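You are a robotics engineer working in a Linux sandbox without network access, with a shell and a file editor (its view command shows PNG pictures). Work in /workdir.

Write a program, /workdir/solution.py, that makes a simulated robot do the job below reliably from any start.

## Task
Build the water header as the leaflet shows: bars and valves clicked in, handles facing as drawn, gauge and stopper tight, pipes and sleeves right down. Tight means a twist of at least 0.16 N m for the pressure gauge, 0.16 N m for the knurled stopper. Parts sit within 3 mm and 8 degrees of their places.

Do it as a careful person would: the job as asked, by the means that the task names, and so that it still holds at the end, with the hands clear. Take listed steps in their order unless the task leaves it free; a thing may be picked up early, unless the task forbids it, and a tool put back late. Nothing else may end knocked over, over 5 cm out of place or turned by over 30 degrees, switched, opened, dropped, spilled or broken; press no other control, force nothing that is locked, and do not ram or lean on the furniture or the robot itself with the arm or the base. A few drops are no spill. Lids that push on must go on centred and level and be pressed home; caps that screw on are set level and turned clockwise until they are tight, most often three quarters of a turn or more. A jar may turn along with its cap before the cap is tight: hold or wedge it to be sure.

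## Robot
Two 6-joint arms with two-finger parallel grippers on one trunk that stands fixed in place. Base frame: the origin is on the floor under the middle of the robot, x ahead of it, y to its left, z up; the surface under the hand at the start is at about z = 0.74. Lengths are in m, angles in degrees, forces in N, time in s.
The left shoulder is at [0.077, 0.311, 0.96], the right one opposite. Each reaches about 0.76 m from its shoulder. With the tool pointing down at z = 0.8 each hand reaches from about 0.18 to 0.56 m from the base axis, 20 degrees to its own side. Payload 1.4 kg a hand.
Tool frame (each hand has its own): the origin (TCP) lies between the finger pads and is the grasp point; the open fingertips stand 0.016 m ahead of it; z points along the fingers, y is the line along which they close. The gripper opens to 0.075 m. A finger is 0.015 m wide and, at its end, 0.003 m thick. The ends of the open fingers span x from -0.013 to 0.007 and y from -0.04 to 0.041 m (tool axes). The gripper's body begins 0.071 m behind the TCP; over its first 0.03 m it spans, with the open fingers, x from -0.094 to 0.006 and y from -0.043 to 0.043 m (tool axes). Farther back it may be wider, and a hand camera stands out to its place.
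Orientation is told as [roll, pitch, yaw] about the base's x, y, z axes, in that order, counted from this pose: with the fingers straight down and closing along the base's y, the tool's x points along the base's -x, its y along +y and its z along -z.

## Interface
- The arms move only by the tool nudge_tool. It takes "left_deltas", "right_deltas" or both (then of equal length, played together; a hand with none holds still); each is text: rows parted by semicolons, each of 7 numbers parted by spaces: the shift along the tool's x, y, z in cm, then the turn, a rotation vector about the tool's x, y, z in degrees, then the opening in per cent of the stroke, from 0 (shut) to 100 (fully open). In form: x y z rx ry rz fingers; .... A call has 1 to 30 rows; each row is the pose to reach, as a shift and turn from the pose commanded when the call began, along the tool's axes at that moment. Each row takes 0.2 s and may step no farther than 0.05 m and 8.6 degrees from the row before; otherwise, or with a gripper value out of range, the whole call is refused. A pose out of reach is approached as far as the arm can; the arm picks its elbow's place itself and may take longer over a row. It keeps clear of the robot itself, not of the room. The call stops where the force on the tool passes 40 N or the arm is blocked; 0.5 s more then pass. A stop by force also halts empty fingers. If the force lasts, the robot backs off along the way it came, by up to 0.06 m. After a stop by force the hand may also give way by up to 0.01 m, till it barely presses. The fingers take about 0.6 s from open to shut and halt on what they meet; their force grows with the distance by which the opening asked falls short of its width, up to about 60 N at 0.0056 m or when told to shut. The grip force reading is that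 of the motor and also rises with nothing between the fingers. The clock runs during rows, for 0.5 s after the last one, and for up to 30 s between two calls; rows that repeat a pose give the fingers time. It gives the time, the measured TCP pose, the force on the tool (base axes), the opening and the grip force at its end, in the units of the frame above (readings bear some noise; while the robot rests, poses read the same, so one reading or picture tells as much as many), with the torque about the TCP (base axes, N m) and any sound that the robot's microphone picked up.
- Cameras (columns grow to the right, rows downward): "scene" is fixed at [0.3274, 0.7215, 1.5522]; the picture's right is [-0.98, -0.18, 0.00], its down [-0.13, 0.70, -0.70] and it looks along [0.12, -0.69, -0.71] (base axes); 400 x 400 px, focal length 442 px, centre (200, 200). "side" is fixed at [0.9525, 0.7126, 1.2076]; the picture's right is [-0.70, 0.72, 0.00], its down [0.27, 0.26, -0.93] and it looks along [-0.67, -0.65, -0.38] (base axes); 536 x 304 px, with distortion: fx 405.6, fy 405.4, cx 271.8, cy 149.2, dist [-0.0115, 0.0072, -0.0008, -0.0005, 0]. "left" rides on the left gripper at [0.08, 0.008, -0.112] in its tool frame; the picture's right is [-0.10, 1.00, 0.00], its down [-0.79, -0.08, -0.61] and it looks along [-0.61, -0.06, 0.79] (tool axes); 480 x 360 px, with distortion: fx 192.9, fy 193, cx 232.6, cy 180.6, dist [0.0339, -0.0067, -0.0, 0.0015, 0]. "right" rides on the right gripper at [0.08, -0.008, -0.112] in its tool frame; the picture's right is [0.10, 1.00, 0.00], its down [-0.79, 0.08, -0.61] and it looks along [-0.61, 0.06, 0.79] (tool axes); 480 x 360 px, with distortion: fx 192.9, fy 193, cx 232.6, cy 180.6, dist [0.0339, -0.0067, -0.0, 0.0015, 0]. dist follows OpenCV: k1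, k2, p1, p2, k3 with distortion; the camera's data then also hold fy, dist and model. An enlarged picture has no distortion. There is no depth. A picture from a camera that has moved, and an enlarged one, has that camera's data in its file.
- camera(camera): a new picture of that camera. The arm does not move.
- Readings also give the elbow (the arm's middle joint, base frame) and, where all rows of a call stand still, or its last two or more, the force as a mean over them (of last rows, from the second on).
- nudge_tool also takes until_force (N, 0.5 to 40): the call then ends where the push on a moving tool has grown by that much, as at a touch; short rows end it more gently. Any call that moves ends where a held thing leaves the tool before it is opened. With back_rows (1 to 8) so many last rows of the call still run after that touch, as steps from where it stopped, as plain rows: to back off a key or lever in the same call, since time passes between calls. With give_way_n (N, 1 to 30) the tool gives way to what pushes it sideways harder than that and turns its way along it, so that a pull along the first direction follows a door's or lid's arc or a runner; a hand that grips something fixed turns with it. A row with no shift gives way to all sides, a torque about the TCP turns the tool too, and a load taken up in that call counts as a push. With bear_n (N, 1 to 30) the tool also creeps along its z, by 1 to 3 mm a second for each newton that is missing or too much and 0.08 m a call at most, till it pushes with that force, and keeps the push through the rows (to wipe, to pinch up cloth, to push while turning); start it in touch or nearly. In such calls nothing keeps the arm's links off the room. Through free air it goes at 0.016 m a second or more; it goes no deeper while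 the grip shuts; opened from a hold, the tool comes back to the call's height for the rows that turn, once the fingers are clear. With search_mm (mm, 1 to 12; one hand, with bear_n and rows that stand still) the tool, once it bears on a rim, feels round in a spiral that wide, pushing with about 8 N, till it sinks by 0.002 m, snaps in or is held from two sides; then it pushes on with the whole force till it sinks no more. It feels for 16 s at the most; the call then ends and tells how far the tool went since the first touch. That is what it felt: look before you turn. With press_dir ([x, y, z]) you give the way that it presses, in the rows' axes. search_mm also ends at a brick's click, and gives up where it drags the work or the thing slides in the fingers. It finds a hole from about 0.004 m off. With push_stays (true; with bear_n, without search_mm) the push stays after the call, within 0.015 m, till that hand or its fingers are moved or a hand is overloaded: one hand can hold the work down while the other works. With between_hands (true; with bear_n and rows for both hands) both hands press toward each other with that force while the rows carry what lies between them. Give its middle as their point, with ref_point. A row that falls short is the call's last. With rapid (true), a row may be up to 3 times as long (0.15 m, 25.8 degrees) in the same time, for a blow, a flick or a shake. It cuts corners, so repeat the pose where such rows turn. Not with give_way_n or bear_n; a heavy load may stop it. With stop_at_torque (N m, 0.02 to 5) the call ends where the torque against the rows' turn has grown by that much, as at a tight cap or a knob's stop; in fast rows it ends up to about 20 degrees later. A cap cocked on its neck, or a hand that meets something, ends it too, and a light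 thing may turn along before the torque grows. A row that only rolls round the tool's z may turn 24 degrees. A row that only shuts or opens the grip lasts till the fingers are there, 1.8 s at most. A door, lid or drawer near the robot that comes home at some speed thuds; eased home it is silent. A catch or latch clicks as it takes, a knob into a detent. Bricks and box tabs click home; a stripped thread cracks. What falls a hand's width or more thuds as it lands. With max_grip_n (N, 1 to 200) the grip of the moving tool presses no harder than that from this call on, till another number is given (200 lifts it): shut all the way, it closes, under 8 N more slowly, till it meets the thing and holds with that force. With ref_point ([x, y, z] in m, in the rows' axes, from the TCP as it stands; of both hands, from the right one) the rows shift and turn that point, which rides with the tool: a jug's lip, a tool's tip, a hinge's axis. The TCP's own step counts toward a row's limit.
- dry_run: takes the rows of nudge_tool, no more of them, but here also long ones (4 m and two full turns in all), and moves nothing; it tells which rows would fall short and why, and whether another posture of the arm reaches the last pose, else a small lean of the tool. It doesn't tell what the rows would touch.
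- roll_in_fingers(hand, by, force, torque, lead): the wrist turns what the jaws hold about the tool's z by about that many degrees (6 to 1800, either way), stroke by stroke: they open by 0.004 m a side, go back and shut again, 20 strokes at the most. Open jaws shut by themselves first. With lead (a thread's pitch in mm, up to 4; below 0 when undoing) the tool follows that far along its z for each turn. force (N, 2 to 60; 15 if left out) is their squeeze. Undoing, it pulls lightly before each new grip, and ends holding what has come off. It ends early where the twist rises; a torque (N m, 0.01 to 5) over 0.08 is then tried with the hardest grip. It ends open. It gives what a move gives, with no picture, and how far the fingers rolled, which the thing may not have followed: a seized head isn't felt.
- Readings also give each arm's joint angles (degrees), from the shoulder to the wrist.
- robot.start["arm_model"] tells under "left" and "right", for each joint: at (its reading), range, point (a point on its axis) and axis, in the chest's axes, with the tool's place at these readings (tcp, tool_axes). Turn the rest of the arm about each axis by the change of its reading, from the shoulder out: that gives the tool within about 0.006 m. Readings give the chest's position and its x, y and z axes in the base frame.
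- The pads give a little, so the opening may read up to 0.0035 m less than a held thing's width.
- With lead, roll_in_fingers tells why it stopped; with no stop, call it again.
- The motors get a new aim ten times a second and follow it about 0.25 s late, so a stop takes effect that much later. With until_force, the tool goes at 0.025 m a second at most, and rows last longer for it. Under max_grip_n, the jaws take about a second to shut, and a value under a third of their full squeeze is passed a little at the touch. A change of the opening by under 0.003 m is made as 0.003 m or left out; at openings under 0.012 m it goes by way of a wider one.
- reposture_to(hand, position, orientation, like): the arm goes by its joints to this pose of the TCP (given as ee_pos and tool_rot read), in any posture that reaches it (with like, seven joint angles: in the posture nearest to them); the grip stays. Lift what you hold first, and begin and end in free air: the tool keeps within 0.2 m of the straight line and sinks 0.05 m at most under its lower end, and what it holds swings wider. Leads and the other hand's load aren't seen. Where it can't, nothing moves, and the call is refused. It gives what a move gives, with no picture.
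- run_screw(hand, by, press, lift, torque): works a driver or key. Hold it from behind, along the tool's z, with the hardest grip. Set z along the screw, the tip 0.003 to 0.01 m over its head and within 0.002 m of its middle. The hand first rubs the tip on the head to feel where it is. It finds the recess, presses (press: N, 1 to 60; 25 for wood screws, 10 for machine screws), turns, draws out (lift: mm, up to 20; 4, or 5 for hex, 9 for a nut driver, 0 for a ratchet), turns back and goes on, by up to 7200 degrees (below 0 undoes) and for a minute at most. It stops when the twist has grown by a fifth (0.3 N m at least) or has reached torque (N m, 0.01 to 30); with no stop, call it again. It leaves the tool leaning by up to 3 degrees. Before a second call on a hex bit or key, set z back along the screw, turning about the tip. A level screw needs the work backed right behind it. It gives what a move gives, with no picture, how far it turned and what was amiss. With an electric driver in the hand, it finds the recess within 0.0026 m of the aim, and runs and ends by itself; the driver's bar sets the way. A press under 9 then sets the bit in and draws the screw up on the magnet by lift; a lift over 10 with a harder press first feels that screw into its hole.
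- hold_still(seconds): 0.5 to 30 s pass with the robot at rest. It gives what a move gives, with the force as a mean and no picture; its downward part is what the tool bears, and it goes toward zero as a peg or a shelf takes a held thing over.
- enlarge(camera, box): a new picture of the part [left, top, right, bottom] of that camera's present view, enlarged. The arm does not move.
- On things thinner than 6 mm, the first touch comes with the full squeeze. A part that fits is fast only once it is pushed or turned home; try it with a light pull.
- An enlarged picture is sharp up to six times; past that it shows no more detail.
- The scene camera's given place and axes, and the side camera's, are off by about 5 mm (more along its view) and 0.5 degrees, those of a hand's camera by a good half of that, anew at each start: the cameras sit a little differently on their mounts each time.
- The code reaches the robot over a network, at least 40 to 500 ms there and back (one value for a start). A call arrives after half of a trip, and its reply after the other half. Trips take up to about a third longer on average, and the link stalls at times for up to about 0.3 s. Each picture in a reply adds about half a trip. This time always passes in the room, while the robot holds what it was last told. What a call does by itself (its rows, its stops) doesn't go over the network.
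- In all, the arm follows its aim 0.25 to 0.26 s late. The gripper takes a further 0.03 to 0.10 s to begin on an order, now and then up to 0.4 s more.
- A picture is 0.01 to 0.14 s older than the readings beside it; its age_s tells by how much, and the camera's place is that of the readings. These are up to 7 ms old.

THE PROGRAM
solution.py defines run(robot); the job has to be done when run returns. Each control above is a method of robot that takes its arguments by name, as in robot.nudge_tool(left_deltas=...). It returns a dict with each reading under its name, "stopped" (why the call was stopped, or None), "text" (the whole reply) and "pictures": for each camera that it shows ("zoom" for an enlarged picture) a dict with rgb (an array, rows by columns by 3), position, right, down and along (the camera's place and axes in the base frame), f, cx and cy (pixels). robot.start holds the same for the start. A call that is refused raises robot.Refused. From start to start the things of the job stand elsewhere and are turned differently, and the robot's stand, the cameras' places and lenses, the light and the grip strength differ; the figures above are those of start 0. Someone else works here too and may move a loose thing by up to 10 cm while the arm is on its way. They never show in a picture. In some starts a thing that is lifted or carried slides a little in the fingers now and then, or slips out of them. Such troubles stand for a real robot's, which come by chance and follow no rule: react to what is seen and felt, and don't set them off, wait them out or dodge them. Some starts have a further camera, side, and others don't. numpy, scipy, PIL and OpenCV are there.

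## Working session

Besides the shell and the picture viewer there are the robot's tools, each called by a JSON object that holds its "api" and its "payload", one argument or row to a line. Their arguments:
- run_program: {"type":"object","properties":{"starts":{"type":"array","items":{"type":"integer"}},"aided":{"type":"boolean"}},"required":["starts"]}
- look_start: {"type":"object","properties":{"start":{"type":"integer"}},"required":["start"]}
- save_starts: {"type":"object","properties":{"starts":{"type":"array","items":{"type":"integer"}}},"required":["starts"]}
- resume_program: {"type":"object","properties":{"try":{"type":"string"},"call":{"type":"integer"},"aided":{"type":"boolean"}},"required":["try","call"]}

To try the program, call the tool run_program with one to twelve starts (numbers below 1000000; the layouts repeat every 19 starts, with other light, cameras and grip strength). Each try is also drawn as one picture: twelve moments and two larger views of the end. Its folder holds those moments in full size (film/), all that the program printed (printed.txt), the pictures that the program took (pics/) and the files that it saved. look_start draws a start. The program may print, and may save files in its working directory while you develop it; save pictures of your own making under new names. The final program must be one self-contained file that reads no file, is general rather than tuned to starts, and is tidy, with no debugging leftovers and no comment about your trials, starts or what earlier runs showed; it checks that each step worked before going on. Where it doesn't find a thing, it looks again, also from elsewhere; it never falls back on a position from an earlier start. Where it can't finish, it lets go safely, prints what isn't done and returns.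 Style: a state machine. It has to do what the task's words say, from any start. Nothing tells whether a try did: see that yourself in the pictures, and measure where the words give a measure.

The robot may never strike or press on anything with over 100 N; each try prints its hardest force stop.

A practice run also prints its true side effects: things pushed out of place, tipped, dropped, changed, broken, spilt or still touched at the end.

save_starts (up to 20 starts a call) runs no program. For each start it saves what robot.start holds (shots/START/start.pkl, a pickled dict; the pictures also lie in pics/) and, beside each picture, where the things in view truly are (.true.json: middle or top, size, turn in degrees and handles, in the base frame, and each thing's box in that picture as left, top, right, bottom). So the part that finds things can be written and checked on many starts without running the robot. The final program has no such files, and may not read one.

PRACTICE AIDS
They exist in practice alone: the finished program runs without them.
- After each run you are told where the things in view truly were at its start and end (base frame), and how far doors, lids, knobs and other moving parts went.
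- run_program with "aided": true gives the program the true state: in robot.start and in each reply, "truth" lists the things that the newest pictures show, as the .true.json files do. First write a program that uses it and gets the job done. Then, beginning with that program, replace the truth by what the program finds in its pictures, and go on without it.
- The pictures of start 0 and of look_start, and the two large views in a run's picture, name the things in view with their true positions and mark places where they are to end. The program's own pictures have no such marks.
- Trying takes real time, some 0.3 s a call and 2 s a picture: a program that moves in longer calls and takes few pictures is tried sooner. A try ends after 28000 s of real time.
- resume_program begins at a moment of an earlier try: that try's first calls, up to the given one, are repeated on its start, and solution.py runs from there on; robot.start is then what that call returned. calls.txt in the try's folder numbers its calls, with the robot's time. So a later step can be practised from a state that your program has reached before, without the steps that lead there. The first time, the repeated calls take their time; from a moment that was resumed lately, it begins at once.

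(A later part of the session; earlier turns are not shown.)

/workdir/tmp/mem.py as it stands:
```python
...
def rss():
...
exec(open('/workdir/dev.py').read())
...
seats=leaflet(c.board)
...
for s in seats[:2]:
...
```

```bash
cd /workdir; cat tmp/mem.py; cat src/42_kinds.py
```

```text
import resource,tracemalloc
def rss():
print('start',rss())
import numpy,cv2,scipy.spatial
print('imports',rss())
exec(open('/workdir/dev.py').read())
print('module',rss())
c,V=replay(16,Chart); S=V['survey']; print('views',len(S),rss())
c.find_board([S[0],S[9]]); print('board',rss())
c.review([S[i+9*k] for i in (0,1,8,6,3,2,7) for k in (0,1)],2); print('review',rss(),[len(v.blurred) for v in S])
c.find_furniture(S); print('furniture',rss(),[len(v.blurred) for v in S])
c.review(S,2); print('review',rss())
c.find_parts(S,c.region()); print('parts',rss(),[len(v.blurred) for v in S])
seats=leaflet(c.board)
for n in ('hot bar','cold bar','red valve','sleeve'):
    KINDS[n].grips; print('grips',n,rss())
for s in seats[:2]:
    p=[b for b in c.things if b.name==s.name][0]; Planner(c,p,[]).move(s); print('plan',s.name,rss())
# ---------------------------------------------------------------- the parts and how they are held

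LIFT, SAG = 40 * MM, 9 * MM
SPINS = spun(np.arange(24) * 15 * DEG)


@dataclass(frozen=True)
class Fitting:
    """How a part goes into its seat.

    depth: from the mouth to home; play: how far it may be off at the mouth;
    levers: how much its turns about x, y and z count toward that; pushes: the forces to try.
    """
    depth: float
    play: float
    levers: tuple
    pushes: tuple = ()
    threaded: bool = False


@dataclass
class Kind:
    """A kind of part.

    holds: the places to grip, as rows of y, z, width, opening and depth in the fingers (mm), and a cost;
    they are round, but those at z = 0 are the top and the bottom of a bar;
    lean: how far from upright it may be let go and still right itself.
    """
    shape: Shape
    count: int
    weight: float
    squeeze: float
    holds: tuple
    lean: float
    fitting: Fitting

    @cached_property
    def grips(self):
        """Tool frames in the part's frame that touch it with the pads alone, with their widths, openings and costs."""
        scene, found = Scene([Body("", self.shape, pose())]), []
        tilts = np.arange(-180, 180, 5) if self.shape.round else np.r_[-120:20:10, 20:60:5, 60:121:10]
        spins = SPINS[:1] if self.shape.round else SPINS
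        flats = pose(axes=turn(np.outer([-1, 1], np.pi / 2 * Y)))[:, None] @ SPINS[6::12]
        for y, z, width, opening, depth, cost in np.array(self.holds) * [MM, MM, MM, MM, MM, 1]:
            frames = leaning(0 * Z, 0.0, tilts * DEG) @ pose([4 * MM - depth / 4, 0, -depth])
            frames = shifted((spins if z else flats).reshape(-1, 1, 4, 4) @ frames, [0, y, z]).reshape(-1, 4, 4)
            ajar, wide = (scene.distance(carry(frames, hand_probes(gap)[:, :3])).min(1) for gap in (width + 8 * MM, opening))
            shut = self.leeway(frames, width)
            costs = cost + 1.5 * np.clip(1 - np.minimum(ajar, wide) / (3.8 * MM), 0, 1) + 3 * np.clip(1 - shut / (2.5 * MM), 0, 1)
            keep = np.minimum(shut, wide) > 0
            found.append((frames[keep], np.full(keep.sum(), width), np.full(keep.sum(), opening), costs[keep]))
        return tuple(map(np.concatenate, zip(*found)))

    def leeway(self, grips, width):
        """For each grip, how far the fingers stay clear of whatever is wider than the place that they hold."""
        jaws = Scene([Body("", FINGERS[side], pose(side * width / 2 * Y)) for side in (-1, 1)] + [Body("", PALM, pose())])
        points = carry(inverse(grips), self.shape.skin(2.5 * MM))
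        gaps, wider = np.ones(points.shape[:2]), (abs(points[..., 1]) > width / 2 + 0.5 * MM) | (points[..., 2] < -0.04)
        gaps[wider] = jaws.distance(points[wider])
        return gaps.min(1)

    def rough_grips(self, frame):
        """The same for a part that lies at a frame, with level jaws from any side; it may shift in them as they shut."""
        tools, found = leaning(0 * Z, *np.mgrid[0:360:15, 0:51:10].reshape(2, -1) * DEG), []
        for twin, hold, depth, aside in product(self.twins[::len(SPINS)], self.holds, (9, 12.5), (-2, 1, 4)):
            y, z, width = np.array(hold[:3]) * MM
            grips = pose(carry(twin, [0, y, z]), frame[:3, :3].T) @ tools @ pose(np.array([aside, 0, -depth]) * MM)
            ahead, across, along = np.moveaxis(carry(inverse(grips), self.shape.skin(2.5 * MM)), -1, 0)
            between = (along < 17 * MM) & (ahead < 8 * MM) & (ahead > 0.8 * along - 21 * MM)
            spans = 2 * (abs(across) * between).max(1)
            costs = 1 + 0.2 * abs(spans - width) / MM + 0.3 * abs(aside - 1) + 0.2 * (depth - 9)
            rows = grips, np.minimum(spans, width), np.ceil(spans / (3 * MM) + 2.3) * 3 * MM, costs
            found.append([column[abs(spans - width) < 11 * MM] for column in rows])
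        return tuple(map(np.concatenate, zip(*found)))

    @cached_property
    def twins(self):
        """The frames, told in the part's own, in which it fills the same room; upside down ones come last."""
        if self.shape.reversible:
            return np.concatenate([SPINS, turned(SPINS, np.pi * Y, self.shape.middle)])
        return SPINS if self.shape.round else SPINS[:1]


CLIP = Fitting(18.5 * MM, 0.8 * MM, (0.02, 0.012, 0.09), (14, 22, 28, 34, 40))
THREAD = Fitting(10 * MM, 0.5 * MM, (0.015, 0.015, 0.002), threaded=True)
PORT = Fitting(12.8 * MM, 0.5 * MM, (0.012, 0.012, 0.008), (10, 18, 24, 30, 36))
BARB = Fitting(19.8 * MM, 0.6 * MM, (0.012, 0.012, 0.002), (8, 14, 20))
SLIDE = Fitting(79.7 * MM, 0.28 * MM, (0.005, 0.005, 0.002))
COLD_HOLDS = ((-15, 25, 24.1, 40, 9, 0), (35, 25, 24.1, 40, 9, 0.7), (10, 0, 28, 44, 14, 0.5), (-45, 0, 28, 44, 9, 2))
HOT_HOLDS = ((10, 25, 24.1, 40, 9, 0), (60, 25, 24.1, 40, 9, 3), (-20, 0, 28, 44, 9, 0.5))
VALVE_HOLDS = ((0, 41, 23.8, 39, 3, 0), (0, 43, 23.8, 39, 9, 0.5), (0, 60, 11.2, 27, 9, 1.5), (0, 58, 11.2, 22, 12, 3),
               (0, 5, 15.8, 29, 11.5, 2), (0, 45, 23.8, 35, 12, 3))
PIPE_HOLDS = ((0, 40, 15.8, 32, 0, 0), (0, 62, 15.8, 32, 3, 0.3), (0, 62, 15.8, 27, 12, 2.5))
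GAUGE_HOLDS = ((0, 32, 47.1, 62, 4, 0), (0, 33, 47.1, 62, 9, 0.5), (0, 26, 47.1, 62, 9, 2))
STOPPER_HOLDS = ((0, 24, 29.2, 45, 6, 0), (0, 24, 29.2, 45, 10, 0.5), (0, 22.5, 29.2, 41, 12, 2.5),
                 (0, 17.5, 29.2, 43, 11, 2.5))
SLEEVE_HOLDS = ((0, 12, 19.1, 34, 10, 0), (0, 9, 19.1, 34, 11.5, 0.5), (0, 8, 19.1, 30, 12.5, 2.5))
KINDS = {"cold bar": Kind(BARS[BLUE], 1, 4.4, 200, COLD_HOLDS, 20 * DEG, CLIP),
         "hot bar": Kind(BARS[RED], 1, 3.5, 200, HOT_HOLDS, 20 * DEG, CLIP),
         "blue pipe": Kind(PIPES[BLUE], 3, 0.1, 40, PIPE_HOLDS, 0, BARB),
         "red pipe": Kind(PIPES[RED], 2, 0.1, 40, PIPE_HOLDS, 0, BARB),
         "blue valve": Kind(VALVES[BLUE], 3, 0.8, 200, VALVE_HOLDS, 0, PORT),
         "red valve": Kind(VALVES[RED], 2, 0.8, 200, VALVE_HOLDS, 0, PORT),
         "gauge": Kind(GAUGE, 1, 0.8, 45, GAUGE_HOLDS, 0, THREAD),
         "stopper": Kind(STOPPER, 1, 0.5, 45, STOPPER_HOLDS, 0, THREAD),
         "sleeve": Kind(SLEEVE, 5, 0.1, 25, SLEEVE_HOLDS, 22 * DEG, SLIDE)}


class Seat:
    """A place for a part, on the board or on the part in another seat; stage is its step in the leaflet.

    fast: the part has clicked or is tight, or needs neither; done: nothing more is to be tried here.
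    """

    PATIENCE = 3

    def __init__(self, name, stage, base, place):
        self.name, self.stage, self.base, self.place = name, stage, base, pose(np.array(place) * MM)
        self.fitting, self.failures, self.tried = KINDS[name].fitting, 0, False
        self.vacate()

    def vacate(self):
        self.part, self.done, self.retries = None, False, 0
        self.undo()

    def undo(self):
        self.fast = self.fitting in (BARB, SLIDE)

    @property
    def chain(self):
        """This seat and those that bear it, from the board up."""
        return (self.base.chain if isinstance(self.base, Seat) else []) + [self]

    @property
    def pivot(self):
        """The middle of the port in which a valve, with all that it carries, has a little play."""
        return carry(self.chain[1].home, 6 * MM * Z)

    @property
    def carrier(self):
        return self.base.part if isinstance(self.base, Seat) else self.base

    @property
    def ready(self):
        return not isinstance(self.base, Seat) or self.base.done

    @property
    def home(self):
        return self.carrier.frame @ self.place

    def sunk(self, depth):
        """The frame of a part that has gone so far into the mouth."""
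        return self.home @ pose((self.fitting.depth - depth) * Z)

    def target(self, part, depth):
        """Where a part should be when it is so far in; a round one may keep its spin."""
        return self.sunk(depth) @ spun(self.spin(part.frame) * part.shape.round)

    def depth(self, part):
        return -carry(inverse(self.sunk(0)), part.frame[:3, 3])[2]

    def aside(self, part):
        return norm(carry(inverse(self.home), part.frame[:3, 3])[:2])

    def spin(self, frame):
        """How far a frame is turned about the seat's axis."""
        axes = self.home[:3, :3].T @ frame[:3, :3]
        return np.arctan2(axes[1, 0] - axes[0, 1], axes[0, 0] + axes[1, 1])

    def entered(self, part):
        return self.depth(part) > 3 * MM and self.aside(part) < 2.5 * MM

    @property
    def filled(self):
        """Whether its part is seen to be right down, upright and facing as it should."""
        part = self.part
        return (self.entered(part) and self.depth(part) > self.fitting.depth - 1.6 * MM
                and angle_between(part.frame[:3, 2], Z) < 6.5 * DEG
                and (part.shape.round or abs(self.spin(part.frame)) < 5.5 * DEG))

    @property
    def overhang(self):
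        """How far the middle of a pipe stands aside of its valve's port."""
        return (self.part.middle - self.pivot) * [1, 1, 0] if self.fitting is BARB else np.zeros(3)

    @property
    def sound(self):
        return self.fast and self.filled and norm(self.overhang) < 2 * MM

    def judge(self):
        """Settles, after a look, whether there is more to do here; a part that is down isn't tried for ever."""
        if self.depth(self.part) < self.fitting.depth - 3 * MM:
            self.undo()
        self.failures, self.retries = self.failures + (not self.sound), self.retries + 1
        self.done = self.sound or (self.filled and self.retries >= self.PATIENCE)


def leaflet(board):
    """The seats in the order of the leaflet's steps; within a step the rear row comes first."""
    seats = []
    for colour, bar, plug, hue in ((RED, "hot bar", "stopper", "red"), (BLUE, "cold bar", "gauge", "blue")):
        clips = Seat(bar, 1, board, (BAR_ROW[colour], 0, BAR_SEAT[colour] + 13.5))
        seats += [clips, Seat(plug, 2, clips, (0, 30 - BAR_HALF[colour], 18))]
        for y in port_places(colour):
            port = Seat(hue + " valve", 3, clips, (0, y, 15))
            barb = Seat(hue + " pipe", 4, port, (0, 0, 47.4))
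            seats += [port, barb, Seat("sleeve", 5, barb, (0, 0, 0))]
    return sorted(seats, key=lambda seat: seat.stage)


@dataclass
class Move:
    """An arm takes a part, thought of as being at the frame start, by a grip, and brings it to the frame end.

    stand is the frame in which the part comes to rest on the bench; it is None if the move ends in the seat.
    cost is that of the part's whole way; risk is that of taking it.
    """
    cost: float
    risk: float
    rough: bool
    arm: Arm
    part: Body
    start: np.ndarray
    grip: np.ndarray
    width: float
    opening: float
    end: np.ndarray
    stand: np.ndarray


class Spot:
    """Frames at which a part may be taken or let go, and what that costs for each arm and grip."""

    def __init__(self, planner, frames, extra=0.0, stand=None, exact=False):
        self.planner, self.frames, self.extra, self.stand = planner, frames, extra, stand
        self.assess(exact)

    def assess(self, exact):
        self.exact, self.table = exact, self.planner.costs(self.frames, exact)
        self.giving = (self.table + np.reshape(self.extra, (-1, 1))).min(0)
        self.taking = self.table[:len(self.planner.spins)].min(0)

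    def frame(self, column):
        return self.frames[(self.table[:, column] + self.extra).argmin()]


class Planner:
    """Chooses the arms, the grips and the stopovers on the bench that take a part to its seat."""

    STOPOVER, ROUGH = 4.0, False

    def __init__(self, cell, part, shunned, without=()):
        self.cell, self.part, self.kind, self.shunned = cell, part, KINDS[part.name], shunned
        self.scene, self.turning = Scene([body for body in cell.things if body is not part and body not in without]), False
        self.grips, self.twins = self.kind.grips, self.kind.twins

    @property
    def spins(self):
        return self.twins[:len(SPINS)]

    def costs(self, frames, exact):
        """For each frame of the part, the cost of each arm's grips; unless exact, only the bench is in the way."""
        grips, _, openings, costs = self.grips
        table = np.full((len(frames), len(self.cell.arms), len(grips)), np.inf)
        for opening in np.unique(openings):
            rows, columns = np.nonzero((frames[:, 2, :3] @ grips[:, :3, 2].T < -0.25) & (openings == opening))
            tools, probes = frames[rows] @ grips[columns], hand_probes(opening)
            above = (tools[:, 2, :3] @ probes[:, :3].T - probes[:, 3]).min(1) + tools[:, 2, 3] - BENCH_Z
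            for i, arm in enumerate(self.cell.arms):
                some = np.nonzero(above > 0)[0]
                cost = self.grip_costs(arm, tools[some], above[some], opening if exact else None)
                table[rows[some], i, columns[some]] = cost + costs[columns[some]]
        return table.reshape(len(frames), -1)

    def grip_costs(self, arm, tools, room, opening):
        q = arm.model.joints(tools)
        free = slack(q)
        if opening:
            free = np.minimum(free, slack(arm.model.joints(shifted(tools, LIFT * Z))) + 2 * DEG)
            for frames in (tools, shifted(tools, LIFT / 2 * Z)):
                some = (free > 5 * DEG) & (room > 0)
                room[some] = np.minimum(room[some], clearances(arm, frames[some], opening, self.scene, None, SAG * self.turning))
        cost = (4 * np.clip(1 - room / (9 * MM), 0, 1) ** 2 + 4 * np.clip(1 - free / (25 * DEG), 0, 1) ** 2
                + (1 + tools[:, 2, 2]) + 0.3 * abs(q[:, 4:]).sum(1))
        for other, tool in self.shunned:
            if other is arm and len(tools):
                gaps = difference(tools, tool)
                cost += 3 * (norm(gaps[:, :3]) < 0.03) * np.clip(1 - norm(gaps[:, 3:]) / (30 * DEG), 0, 1)
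        return np.where((free > 5 * DEG) & (room > 0), cost, np.inf)

    def stations(self, posture, leans):
        """Free places on the bench before the board where the part can rest in a posture, and be let go with leans."""
        shape, twins, spots = self.kind.shape, self.spins, []
        axes = np.concatenate([pose(axes=posture) @ twins @ pose(axes=turn(lean * Y)) for lean in leans])
        axes = shifted(axes, np.outer(-carry(axes, shape.hull)[..., 2].min(1), Z))
        extra = np.repeat(1.0 * np.array(leans, bool), len(twins))
        for place in self.cell.front_places():
            for spin in SPINS[:1] if shape.round and posture[2, 2] > 0.9 else SPINS[::2]:
                frames = shifted(spin @ axes, place)
                points = carry(frames[0], shape.skin(8 * MM)) * [1, 1, 0] + (BENCH_Z + 0.02) * Z
                if within(points, self.cell.region()).all() and self.scene.distance(points).min() > 0.019:
                    spots.append(Spot(self, frames, extra, frames[0]))
        return spots

    def stopovers(self, frame):
        """The stations for the part when upright, when it lies as it does at a frame, and on its side if that is upside down."""
        lean, postures = self.kind.lean, self.kind.shape.postures
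        present = postures[(postures[:, 2] @ frame[2, :3]).argmax()]
        spots = self.stations(np.eye(3), (0, lean, -lean) if lean else (0,))
        for posture, limit in ((present, 0.9), (postures[1], -0.9)):
            if present[2, 2] < limit:
                spots += self.stations(posture, (0,))
        return spots

    def goal(self, seat, depth):
        """The spot at which the hand has the part so deep in its seat.

        It counts double, as the work is done there; a hand that leans far pushes poorly, and its camera is dazzled.
        """
        self.turning = seat.fitting.threaded
        spot = Spot(self, seat.sunk(depth) @ self.spins, exact=True)
        if self.turning:
            spot.table = np.mean([np.roll(spot.table, i, 0) for i in range(-1, 4)], 0)
        tilts = np.tile(angle_between(self.grips[0][:, :3, 2], -Z), len(self.cell.arms))
        weakness = 6 * np.maximum(tilts / (25 * DEG) - (1.4 if seat.fitting.pushes else 1.9), 0) ** 2
        spot.table, self.turning = 2 * spot.table + weakness, False
        spot.giving = spot.table.min(0)
        return spot

    def start(self):
        return Spot(self, self.part.frame @ self.twins, exact=True)

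    def move(self, seat):
        """The first move on the cheapest way to a seat, or to the bench if there is none; None if there is no way."""
        start = self.start()
        taking = start.giving
        ends = [] if seat is None else [self.goal(seat, 8 * MM if seat.fitting is SLIDE else seat.fitting.depth)]
        direct = min([(taking + end.giving).min() for end in ends], default=np.inf)
        spots = self.stopovers(self.part.frame) if direct > self.STOPOVER + 3 and np.isfinite(taking).any() else []
        while True:
            cost, column, way = self.cheapest(taking, spots, ends or spots)
            if not np.isfinite(cost):
                return None
            if all(spot.exact for spot in way):
                break
            for spot in way:
                if not spot.exact:
                    spot.assess(True)
        return self.made(cost, taking[column], column, start.frame(column), way[0])

    def made(self, cost, risk, column, start, spot):
        side, index = divmod(column, len(self.grips[0]))
        grip, width, opening, _ = (values[index] for values in self.grips)
        return Move(cost, risk, self.ROUGH, self.cell.arms[side], self.part, start, grip, width, opening,
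                    spot.frame(column), spot.stand)

    def regrip(self, seat):
        """A move that takes hold of a part that is in its seat but not home; None if there is none."""
        goal = self.goal(seat, seat.depth(self.part))
        column, twins, cost = goal.giving.argmin(), self.part.frame @ self.spins, goal.giving.min()
        start = twins[norm(difference(twins, goal.frame(column))[:, 3:]).argmin()]
        return self.made(cost, 0, column, start, goal) if np.isfinite(cost) else None

    def retreat(self, move):
        """A move that is under way, changed to end at a free place on the bench, or else where it began.

        The part is put down in a posture in which it rests if the hand can do that, and else as it hangs.
        """
        self.grips = tuple(np.array([value]) for value in (move.arm.grasp, move.width, move.opening, 0))
        column = self.cell.arms.index(move.arm)
        for spots in (self.stopovers(move.start), self.stations(move.part.frame[:3, :3], (0,))):
            for spot in sorted(spots, key=lambda spot: spot.giving[column])[:12]:
                spot.assess(True)
                if spot.giving[column] < 9:
                    return replace(move, end=spot.frame(column), stand=spot.stand)
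        return replace(move, end=move.start, stand=move.start)

    def cheapest(self, taking, spots, ends):
        """The cost, the first grip and the spots of the cheapest way with three stopovers at most."""
        if not ends:
            return np.inf, 0, []
        table = np.array([end.giving for end in ends])
        ahead, ways = table.min(0), [[ends[i]] for i in table.argmin(0)]
        takings, givings = np.array([spot.taking for spot in spots]), np.array([spot.giving for spot in spots])
        for _ in range(3 if spots else 0):
            onward = takings + ahead
            table = givings + onward.min(1)[:, None] + self.STOPOVER
            nexts, better = onward.argmin(1), table.min(0) < ahead
            ways = [[spots[i]] + ways[nexts[i]] if gain else way for i, gain, way in zip(table.argmin(0), better, ways)]
            ahead = np.minimum(ahead, table.min(0))
        column = (taking + ahead).argmin()
        return (taking + ahead)[column], column, ways[column]


class Fetcher(Planner):
    """Plans to take a part that is hemmed in by a rough grip, and to lay it down in the open."""

    ROUGH = True

    def __init__(self, cell, part, shunned):
        super().__init__(cell, part, shunned)
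        self.grips, self.twins = self.kind.rough_grips(part.frame), SPINS[:1]
        costs = self.costs(part.frame[None], True).reshape(len(cell.arms), -1).min(0)
        self.grips = tuple(values[np.argsort(costs)[:40]] for values in self.grips)

    def stopovers(self, frame):
        return self.stations(frame[:3, :3], (0,))
```

```bash
cd /workdir; cat src/35_finder.py; sed -n 1,140p src/30_vision.py
```

```text
# ---------------------------------------------------------------- finding things

TELLING = np.array([0, 1, 1, 1.3, 2, 2, 0.7, 2, 0.3, 1, 0.6, 1])


def within(points, region):
    return ((points[..., :2] > region[0]) & (points[..., :2] < region[1])).all(-1)


class Finder:
    """Searches views for the pose at which a shape covers the most of its own colours and the least of the bench."""

    def __init__(self, views):
        self.views, self.colour_rank = views, 0
        ground = LIKENESS[:, [BENCH, WOOD]].max(1, keepdims=True)
        table = np.clip(1.3 * LIKENESS - 0.7 * ground - 0.3, -1, 1)
        table[:, ANY] = -0.7 * ground[:, 0]
        table = np.clip(100 * table, -100, 100).astype(np.int8)
        self.votes = []
        for view in views:
            votes = table[view.likeness(cv2.GaussianBlur(view.rgb, (0, 0), 0.6))].astype(np.int16)
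            wooden = (votes[..., ANY] < -50) * ~view.hidden * np.float32(1)
            red, blue, bright = np.moveaxis(colour_features(view.rgb) - view.tint.astype(np.float32), -1, 0)
            around = cv2.blur(bright * wooden, (35, 35)) / (cv2.blur(wooden, (35, 35)) + 1e-3)
            votes[..., WOOD] = np.clip(600 * (bright - around), -100, 100) * wooden
            votes[..., PAPER] = np.clip(500 * (blue - red - 0.22), -100, 100)
            votes = cv2.GaussianBlur(votes, (0, 0), 0.7).astype(np.int8)
            votes[view.hidden] = votes[[0, -1]] = votes[:, [0, -1]] = 0
            self.votes.append(votes)

    def explain(self, body):
        """A known body takes the votes of the pixels that it accounts for."""
        solids = [points for points, kind in zip(body.corners(), body.shape.material) if kind not in (WOOD, SHADE)]
        for view, votes in zip(self.views, self.votes):
            margin = int(1.5 + 1.5 * MM * view.f / norm(body.middle - view.eye))
            votes[view.mask(solids, margin) & (votes[..., ANY] > -55)] = 0

    def score(self, frames, swatches):
        """For each frame, the weighted votes for some swatches, and the weight of all that vote at all."""
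        points, normals, materials, signs = swatches
        total, weight = np.zeros((2, len(frames)))
        middle, size = carry(frames, points.mean(0)), np.ptp(points, axis=0).max()
        world = carry(frames, points).astype(np.float32)
        for view, votes in zip(self.views, self.votes):
            pixels, depth = view.project(middle)
            some = np.nonzero(view.holds(pixels, -0.5 * size * view.f / depth[:, None]) & (depth > 0.03))[0]
            local = (world[some] - view.eye.astype(np.float32)) @ view.frame[:3, :3].astype(np.float32)
            scale = np.float32(view.f) / np.maximum(local[..., 2], 1e-3)
            column, row = (np.clip(local[..., i] * scale + np.float32(view.centre[i] + 0.5), 0, view.size[i] - 1)
                           .astype(np.int32) for i in (0, 1))
            facing = np.einsum("ni,nij->nj", unit(view.eye - middle[some]), frames[some, :3, :3]) @ normals.T > 0.1
            cast = votes[row, column, np.where(facing, materials, ANY)] * signs
            share = np.minimum(view.f / depth[some] / 600, 1.3) ** 2 / 100
            total[some] += share * cast.mean(-1)
            weight[some] += share * abs(cast).mean(-1)
        return total, weight

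    def cover(self, body, others):
        """The votes of the pixels in which a body would show among others, and the number of those pixels."""
        scene, total, area = Scene(others + [body]), 0.0, 1.0
        for view, votes in zip(self.views, self.votes):
            if view.sight(body) > 100:
                pixels = np.clip(view.project(carry(body.frame, body.shape.hull))[0], 0, view.size - 1).astype(int)
                low, high = pixels.min(0), pixels.max(0) + 1
                stride = 1 + int(np.sqrt((high - low).prod() / 900))
                pixels = np.mgrid[low[0]:high[0]:stride, low[1]:high[1]:stride].reshape(2, -1).T
                _, solid, material, _ = scene.cast(view.eye, view.rays(pixels))
                weights = TELLING[material] * stride ** 2 * (solid >= len(scene.solids) - len(body.shape.solids))
                total += weights @ votes[pixels[:, 1], pixels[:, 0], material] / 100
                area += weights @ view.shows(pixels)
        return total, area

    def places(self, shape, region):
        """Clusters of points over the bench that most views show in a shape's main colour, the plainest first."""
        material, points = shape.swatches[2][self.main_swatches(shape)[0]], [np.zeros((0, 3))]
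        for view, votes in zip(self.views, self.votes):
            pixels = np.argwhere(votes[..., material] > 40)[:, ::-1]
            if len(pixels):
                rays = view.rays(RNG.choice(pixels, 5000) + RNG.uniform(-0.5, 0.5, (5000, 2)))
                heights = BENCH_Z + RNG.uniform(0.002, 0.04 + min(2 * shape.size, 0.05), len(rays))
                points.append(view.eye + rays * ((heights - view.eye[2]) / np.minimum(rays[:, 2], -0.01))[:, None])
        points = np.vstack(points)
        points = points[within(points, region)]
        total, weight = self.score(pose(points), (0 * Z[None], Z[None], np.array([material]), 1))
        order = np.argsort(-total / (weight + 0.7))
        points, merits = points[order], (total / (weight + 0.7))[order]
        while len(points) and merits[0] > 0.15:
            near = norm((points - points[0])[:, :2]) < 0.012 + 0.5 * shape.size
            yield points[near & (merits > 0.6 * merits[0])]
            points, merits = points[~near], merits[~near]

    def main_swatches(self, shape):
        """The swatches of the colour by which a shape is sought: its most telling one, or the next in rank."""
        materials = shape.swatches[2]
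        weights = np.bincount(materials, TELLING[materials])
        colours = np.argsort(-weights)[:(weights > 20).sum()]
        return np.nonzero(materials == colours[self.colour_rank % len(colours)])[0]

    def scatter(self, shape, ground, seeds):
        """Random frames in which a shape rests on the ground and has a swatch of its main colour over a seed."""
        count = int(20000 * shape.size)
        own = shape.swatches[0][RNG.choice(self.main_swatches(shape), count)]
        axes = turn(np.outer(RNG.uniform(-np.pi, np.pi, count), Z)) @ RNG.choice(shape.postures, count)
        return ground.rested(shape, pose(RNG.choice(seeds, count) - (axes @ own[..., None])[..., 0], axes))

    @staticmethod
    def grid(region):
        """Level frames all over a region of the bench that are turned no more than a little."""
        steps = [np.arange(low, high, 14 * MM) for low, high in region.T] + [[BENCH_Z], np.arange(-27, 28, 6) * DEG]
        rows = np.stack(np.meshgrid(*steps), -1).reshape(-1, 4)
        return pose(rows[:, :3], turn(np.outer(rows[:, 3], Z)))

    def climb(self, shape, ground, frames, schedule):
        """Improves frames by random steps, and thins them out on the way; the best come first."""
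        def merit(tries):
            total = self.score(tries, shape.swatches)[0]
            return total if shape.flat else total - abs(total) * ground.fault(shape, tries)

        half = (shape.high - shape.low) / 2
        spread = np.r_[0.004 + 0.12 * half, np.clip(0.007 / np.sqrt(half @ half - half ** 2), 0, 0.25)]
        spread[2:5] *= not shape.flat
        merits = merit(frames)
        for keep, size in schedule:
            frames = self.distinct(shape, frames[np.argsort(-merits)], keep)
            twists = RNG.normal(size=(len(frames), 30, 6)) * spread * size * RNG.uniform(0.3, 1.6, (30, 1))
            twists *= RNG.random(twists.shape) < 0.6
            twists[:, 0] = 0
            tries = frames[:, None] @ twist_about(twists, shape.middle)
            merits = merit(tries.reshape(-1, 4, 4)).reshape(len(frames), -1)
            frames, merits = tries[np.arange(len(frames)), merits.argmax(1)], merits.max(1)
        return frames[np.argsort(-merits)]

    def hunt_flat(self, shape, region):
        """Likely frames of a flat shape in a region, the best first."""
        frames = self.climb(shape, None, self.grid(region), ((70, 0.6), (30, 0.5), (14, 0.3), (9, 0.2), (7, 0.1)))
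        return frames[within(carry(frames, shape.middle), region)]

    def hunt(self, shape, ground, seeds):
        """Likely frames of a part that has its main colour at some seeds."""
        frames = self.climb(shape, ground, self.scatter(shape, ground, seeds), ((16, 1), (10, 1), (6, 0.7), (4, 0.5)))
        frames = np.concatenate([frames, self.variants(shape, ground, frames[0])])
        frames = self.climb(shape, ground, frames, ((16, 0.8), (12, 0.6), (8, 0.5), (5, 0.3), (4, 0.15)))
        frames = self.distinct(shape, frames, 3)
        if shape.round:
            upright = ground.rested(shape, pose(carry(frames[:1], shape.middle)))
            frames = self.distinct(shape, np.concatenate([upright, frames]), 4)
        return frames

    @staticmethod
    def variants(shape, ground, frame):
        """Other ways in which a shape might lie at the place of a frame."""
        longest = np.argmax(shape.high - shape.low)
        spins = frame[:3, :3] @ turn(np.outer(np.arange(4) * np.pi / 2, np.eye(3)[longest]))
        axes = [spins, turn(np.pi * Z) @ spins]
        if longest != 1:
            axes.append(turn(np.outer(np.arange(8) * np.pi / 4, Z)))
        axes = np.concatenate(axes)
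        frames = pose(carry(frame, shape.centroid) - axes @ shape.centroid, axes)
        return np.concatenate([frames, ground.rested(shape, frames)])

    @staticmethod
    def distinct(shape, frames, count):
        """The first frames that differ clearly from those before them."""
        marks = carry(frames, shape.middle)
        axes = frames[:, :3, 2:3] if shape.round else frames[:, :3, :3]
        left, chosen = np.arange(len(frames)), []
        while len(left) and len(chosen) < count:
            chosen.append(left[0])
            agree = (axes[left] * axes[left[0]]).sum(1)
            alike = (abs(agree) if shape.reversible else agree).min(1) > 0.85
            left = left[(norm(marks[left] - marks[left[0]]) > 0.004 + 0.3 * min(shape.size, 0.06)) | ~alike]
        return frames[chosen]


class Ground:
    """Maps of the heights on which a thing may rest: the least and the most that they can be."""

    CELL = 2 * MM

    def __init__(self, bodies):
        self.level, self.high = np.full((2, 600, 900), BENCH_Z, np.float32)
        for body in bodies:
            if body.shape.material[0] == WOOD:
                for corners, material in zip(body.corners(), body.shape.material):
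                    outline, top = cv2.convexHull(self.cells(corners)[:, ::-1].copy()), corners[:, 2].max()
                    if material == SHADE:
                        cv2.fillConvexPoly(self.level, outline, top - HOLE_DEPTH)
                    else:
                        for heights in (self.high, self.level)[:1 + (material == WOOD)]:
                            cv2.fillConvexPoly(heights, outline, top)
        self.low, self.high = cv2.erode(self.level, np.ones((5, 5))), cv2.dilate(self.high, np.ones((3, 3)))

    def cells(self, points):
        return np.clip((points[..., :2] + [0, 0.9]) / self.CELL + 0.5, 0, [599, 899]).astype(np.int32)

    def gaps(self, shape, frames, *maps):
        """How far a shape is above each of some maps, at each frame."""
        points = carry(frames, np.vstack([shape.swatches[0][::2], shape.hull]))
        rows, columns = np.moveaxis(self.cells(points), -1, 0)
        return [(points[..., 2] - heights[rows, columns]).min(-1) for heights in maps]

    def fault(self, shape, frames):
        """How much a shape floats or is sunk; 1 is too much to be believed."""
        low, high = self.gaps(shape, frames, self.low, self.high)
        return (np.maximum(high - MM, 0) + np.maximum(-low - MM, 0)) / (16 * MM)

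    def rested(self, shape, frames):
        """The same frames, raised or lowered until a shape touches the ground."""
        return shifted(frames, np.multiply.outer(-self.gaps(shape, frames, self.low)[0], Z))
# ---------------------------------------------------------------- pictures

def colour_features(rgb):
    """Redness, blueness and brightness on log scales."""
    logs = np.log(np.maximum(rgb, 0) + np.float32(8))
    return np.stack([logs[..., 0] - logs[..., 1], logs[..., 2] - logs[..., 1], logs.mean(-1)], -1)


class View:
    """A picture without distortion, and the pose of the camera on its mount."""

    def __init__(self, picture, mount=None):
        self.f, self.centre = picture["f"], np.array([picture["cx"], picture["cy"]]) - 0.5
        self.rgb = np.asarray(picture["rgb"], np.float32)
        self.size = np.array(self.rgb.shape[1::-1])
        if "dist" in picture:
            lens, ideal = (np.array([[self.f, 0, self.centre[0]], [0, fy, self.centre[1]], [0, 0, 1]])
                           for fy in (picture["fy"], self.f))
            maps = cv2.initUndistortRectifyMap(lens, np.array(picture["dist"], float), None, ideal,
                                               tuple(self.size), cv2.CV_32FC1)
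            self.rgb = cv2.remap(self.rgb, *maps, cv2.INTER_CUBIC, borderMode=cv2.BORDER_REPLICATE)
        self.frame, self.mount = camera_frame(picture), mount
        self.tint, self.blurred, self.hidden = np.zeros(3), {}, None

    @property
    def eye(self):
        return self.frame[:3, 3]

    def project(self, points):
        local = (points - self.eye) @ self.frame[:3, :3]
        depth = np.maximum(local[..., 2], 1e-4)
        return local[..., :2] * (self.f / depth)[..., None] + self.centre, depth

    def rays(self, pixels):
        flat = (pixels - self.centre) / self.f
        return unit(np.concatenate([flat, np.ones_like(flat[..., :1])], -1)) @ self.frame[:3, :3].T

    def holds(self, pixels, margin=3):
        return ((pixels > margin) & (pixels < self.size - 1 - margin)).all(-1)

    def shows(self, pixels):
        """Whether pixels lie in the picture and aren't hidden by the robot."""
        columns, rows = np.clip(pixels, 0, self.size - 1).astype(int).T
        return self.holds(pixels) & ~self.hidden[rows, columns]

    def sight(self, body):
        """How well a still shows a body: the part of it that is in the picture, times its scale there."""
        pixels = self.project(carry(body.frame, body.shape.swatches[0]))[0]
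        return self.shows(pixels).mean() * self.f / norm(body.middle - self.eye)

    def mask(self, solids, margin):
        """The pixels that are covered by the hulls of some sets of points."""
        mask = np.zeros(self.size[::-1], np.uint8)
        for points in solids:
            pixels, depth = self.project(points)
            if (depth > 0.01).sum() > 2:
                hull = cv2.convexHull(np.clip(pixels[depth > 0.01], -5000, 5000).round().astype(np.int32))
                cv2.fillConvexPoly(mask, hull, 1)
        return cv2.dilate(mask, np.ones((2 * margin + 1,) * 2, np.uint8)) > 0

    def still(self):
        """A copy that no longer rides on the arm."""
        still = copy(self)
        still.mount = None
        return still

    def box_round(self, points):
        """A box of the picture's proportions that holds some points, or None if they aren't in view."""
        pixels = self.project(np.asarray(points))[0]
        if not self.holds(pixels.mean(0), 10):
            return None
        low, high = pixels.min(0) - 8, pixels.max(0) + 8
        half = self.size / 2 * np.clip(((high - low) / self.size).max(), 1 / 5, 0.7)
        middle = np.clip((low + high) / 2, half + 1, self.size - half - 1)
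        return [int(n) for n in np.r_[middle - half, middle + half]]

    def sample(self, pixels, blur):
        blur = round(2 * blur) / 2 + 0.2
        if blur not in self.blurred:
            self.blurred[blur] = cv2.GaussianBlur(self.rgb, (0, 0), blur)
        return cv2.remap(self.blurred[blur], pixels.astype(np.float32), None, cv2.INTER_LINEAR,
                         borderMode=cv2.BORDER_REPLICATE)

    def adapt(self, tint):
        """Takes the bench's hue as known, and its brightness from the wood in this picture."""
        colours = colour_features(self.rgb[::6, ::6]).reshape(-1, 3)
        wooden = norm(colours[:, :2] - tint[:2]) < 0.07
        self.tint = np.r_[tint[:2], np.median(np.r_[colours[wooden, 2] - 0.05, [tint[2]] * 150])]

    def likeness(self, rgb):
        """For each colour, its row in the table LIKENESS."""
        cells = (colour_features(rgb) - self.tint - COLOUR_LOW) / COLOUR_STEP + 0.5
        return np.ravel_multi_index(tuple(np.moveaxis(cells.astype(int), -1, 0)), COLOUR_CELLS, mode="clip")


class Outline:
    """The edges that a scene should show in a view, and the evidence across each of them."""

    STEPS = 14

    def __init__(self, view, scene, wanted):
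        self.view, self.scene = view, scene
        rows = [np.zeros((0, 8))]
        pixels, depth = view.project(scene.centre)
        shown = view.holds(pixels, -(2 * view.f * scene.reach / depth)[:, None])
        for i in np.nonzero(shown & (scene.crisp > 0) & wanted[scene.owner])[0]:
            rows.append(self.candidates(i))
        rows = np.vstack(rows)
        pixels, depth = view.project(rows[:, :3])
        along = (view.project(rows[:, :3] + 1e-4 * rows[:, 3:6])[0] - pixels) * (depth / view.f / 1e-4)[:, None]
        keep = view.holds(pixels, 4) & (depth > 0.04) & (norm(along) > 0.3)
        if view.mount is None:
            keep &= view.shows(pixels)
        rows, pixels, depth, along = rows[keep], pixels[keep], depth[keep], along[keep]
        solid, scale = rows[:, 6].astype(int), view.f / depth
        across = unit(along) @ [[0, 1], [-1, 0]]
        side = np.maximum(1.0, 0.6 * MM * scale)
        one, two = (scene.cast(view.eye, view.rays(pixels + s * side[:, None] * across)) for s in (-1, 1))
        front = norm(rows[:, :3] - view.eye) - 2 * MM - 3 * side / scale
        keep = (one[1] == solid) | (two[1] == solid)
        for hit in (one, two):
            keep &= (hit[1] == solid) | (hit[0] > front)
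        step = abs(one[0] - two[0]) > 4 * MM + 6 * side / scale
        keep &= (one[2] != two[2]) | step | ((one[3] * two[3]).sum(1) < 0.7)
        self.points, self.pixels, self.across = rows[keep, :3], pixels[keep], across[keep]
        self.solid, self.scale, self.owner = solid[keep], scale[keep], scene.owner[solid[keep]]
        self.materials = np.c_[one[2], two[2]][keep]
        self.own = np.c_[one[1] == solid, two[1] == solid][keep]
        plain = (self.materials[:, 0] == self.materials[:, 1]) & (scene.bore[self.solid] == 0)
        self.length = (rows[:, 7] * np.minimum(norm(along), 1))[keep] * scene.crisp[self.solid]
        self.length *= np.where(plain, 0.35, 1)
        slope = ((self.pixels - view.centre) * self.across).sum(1) / view.f
        self.pull = (np.c_[self.across, -slope] * self.scale[:, None]) @ view.frame[:3, :3].T

    def candidates(self, i):
        """Rows of point, direction, solid and length for the edges of a solid that face the camera."""
        solid, frame = self.scene.solids[i], self.scene.frame[i]
        eye = (self.view.eye - frame[:3, 3]) @ frame[:3, :3]
        stride = int(np.clip(max(3.5 * norm(eye) / self.view.f, solid.reach / 25) / MM, 2, 9))
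        edges = solid.edges[stride // 2::stride]
```

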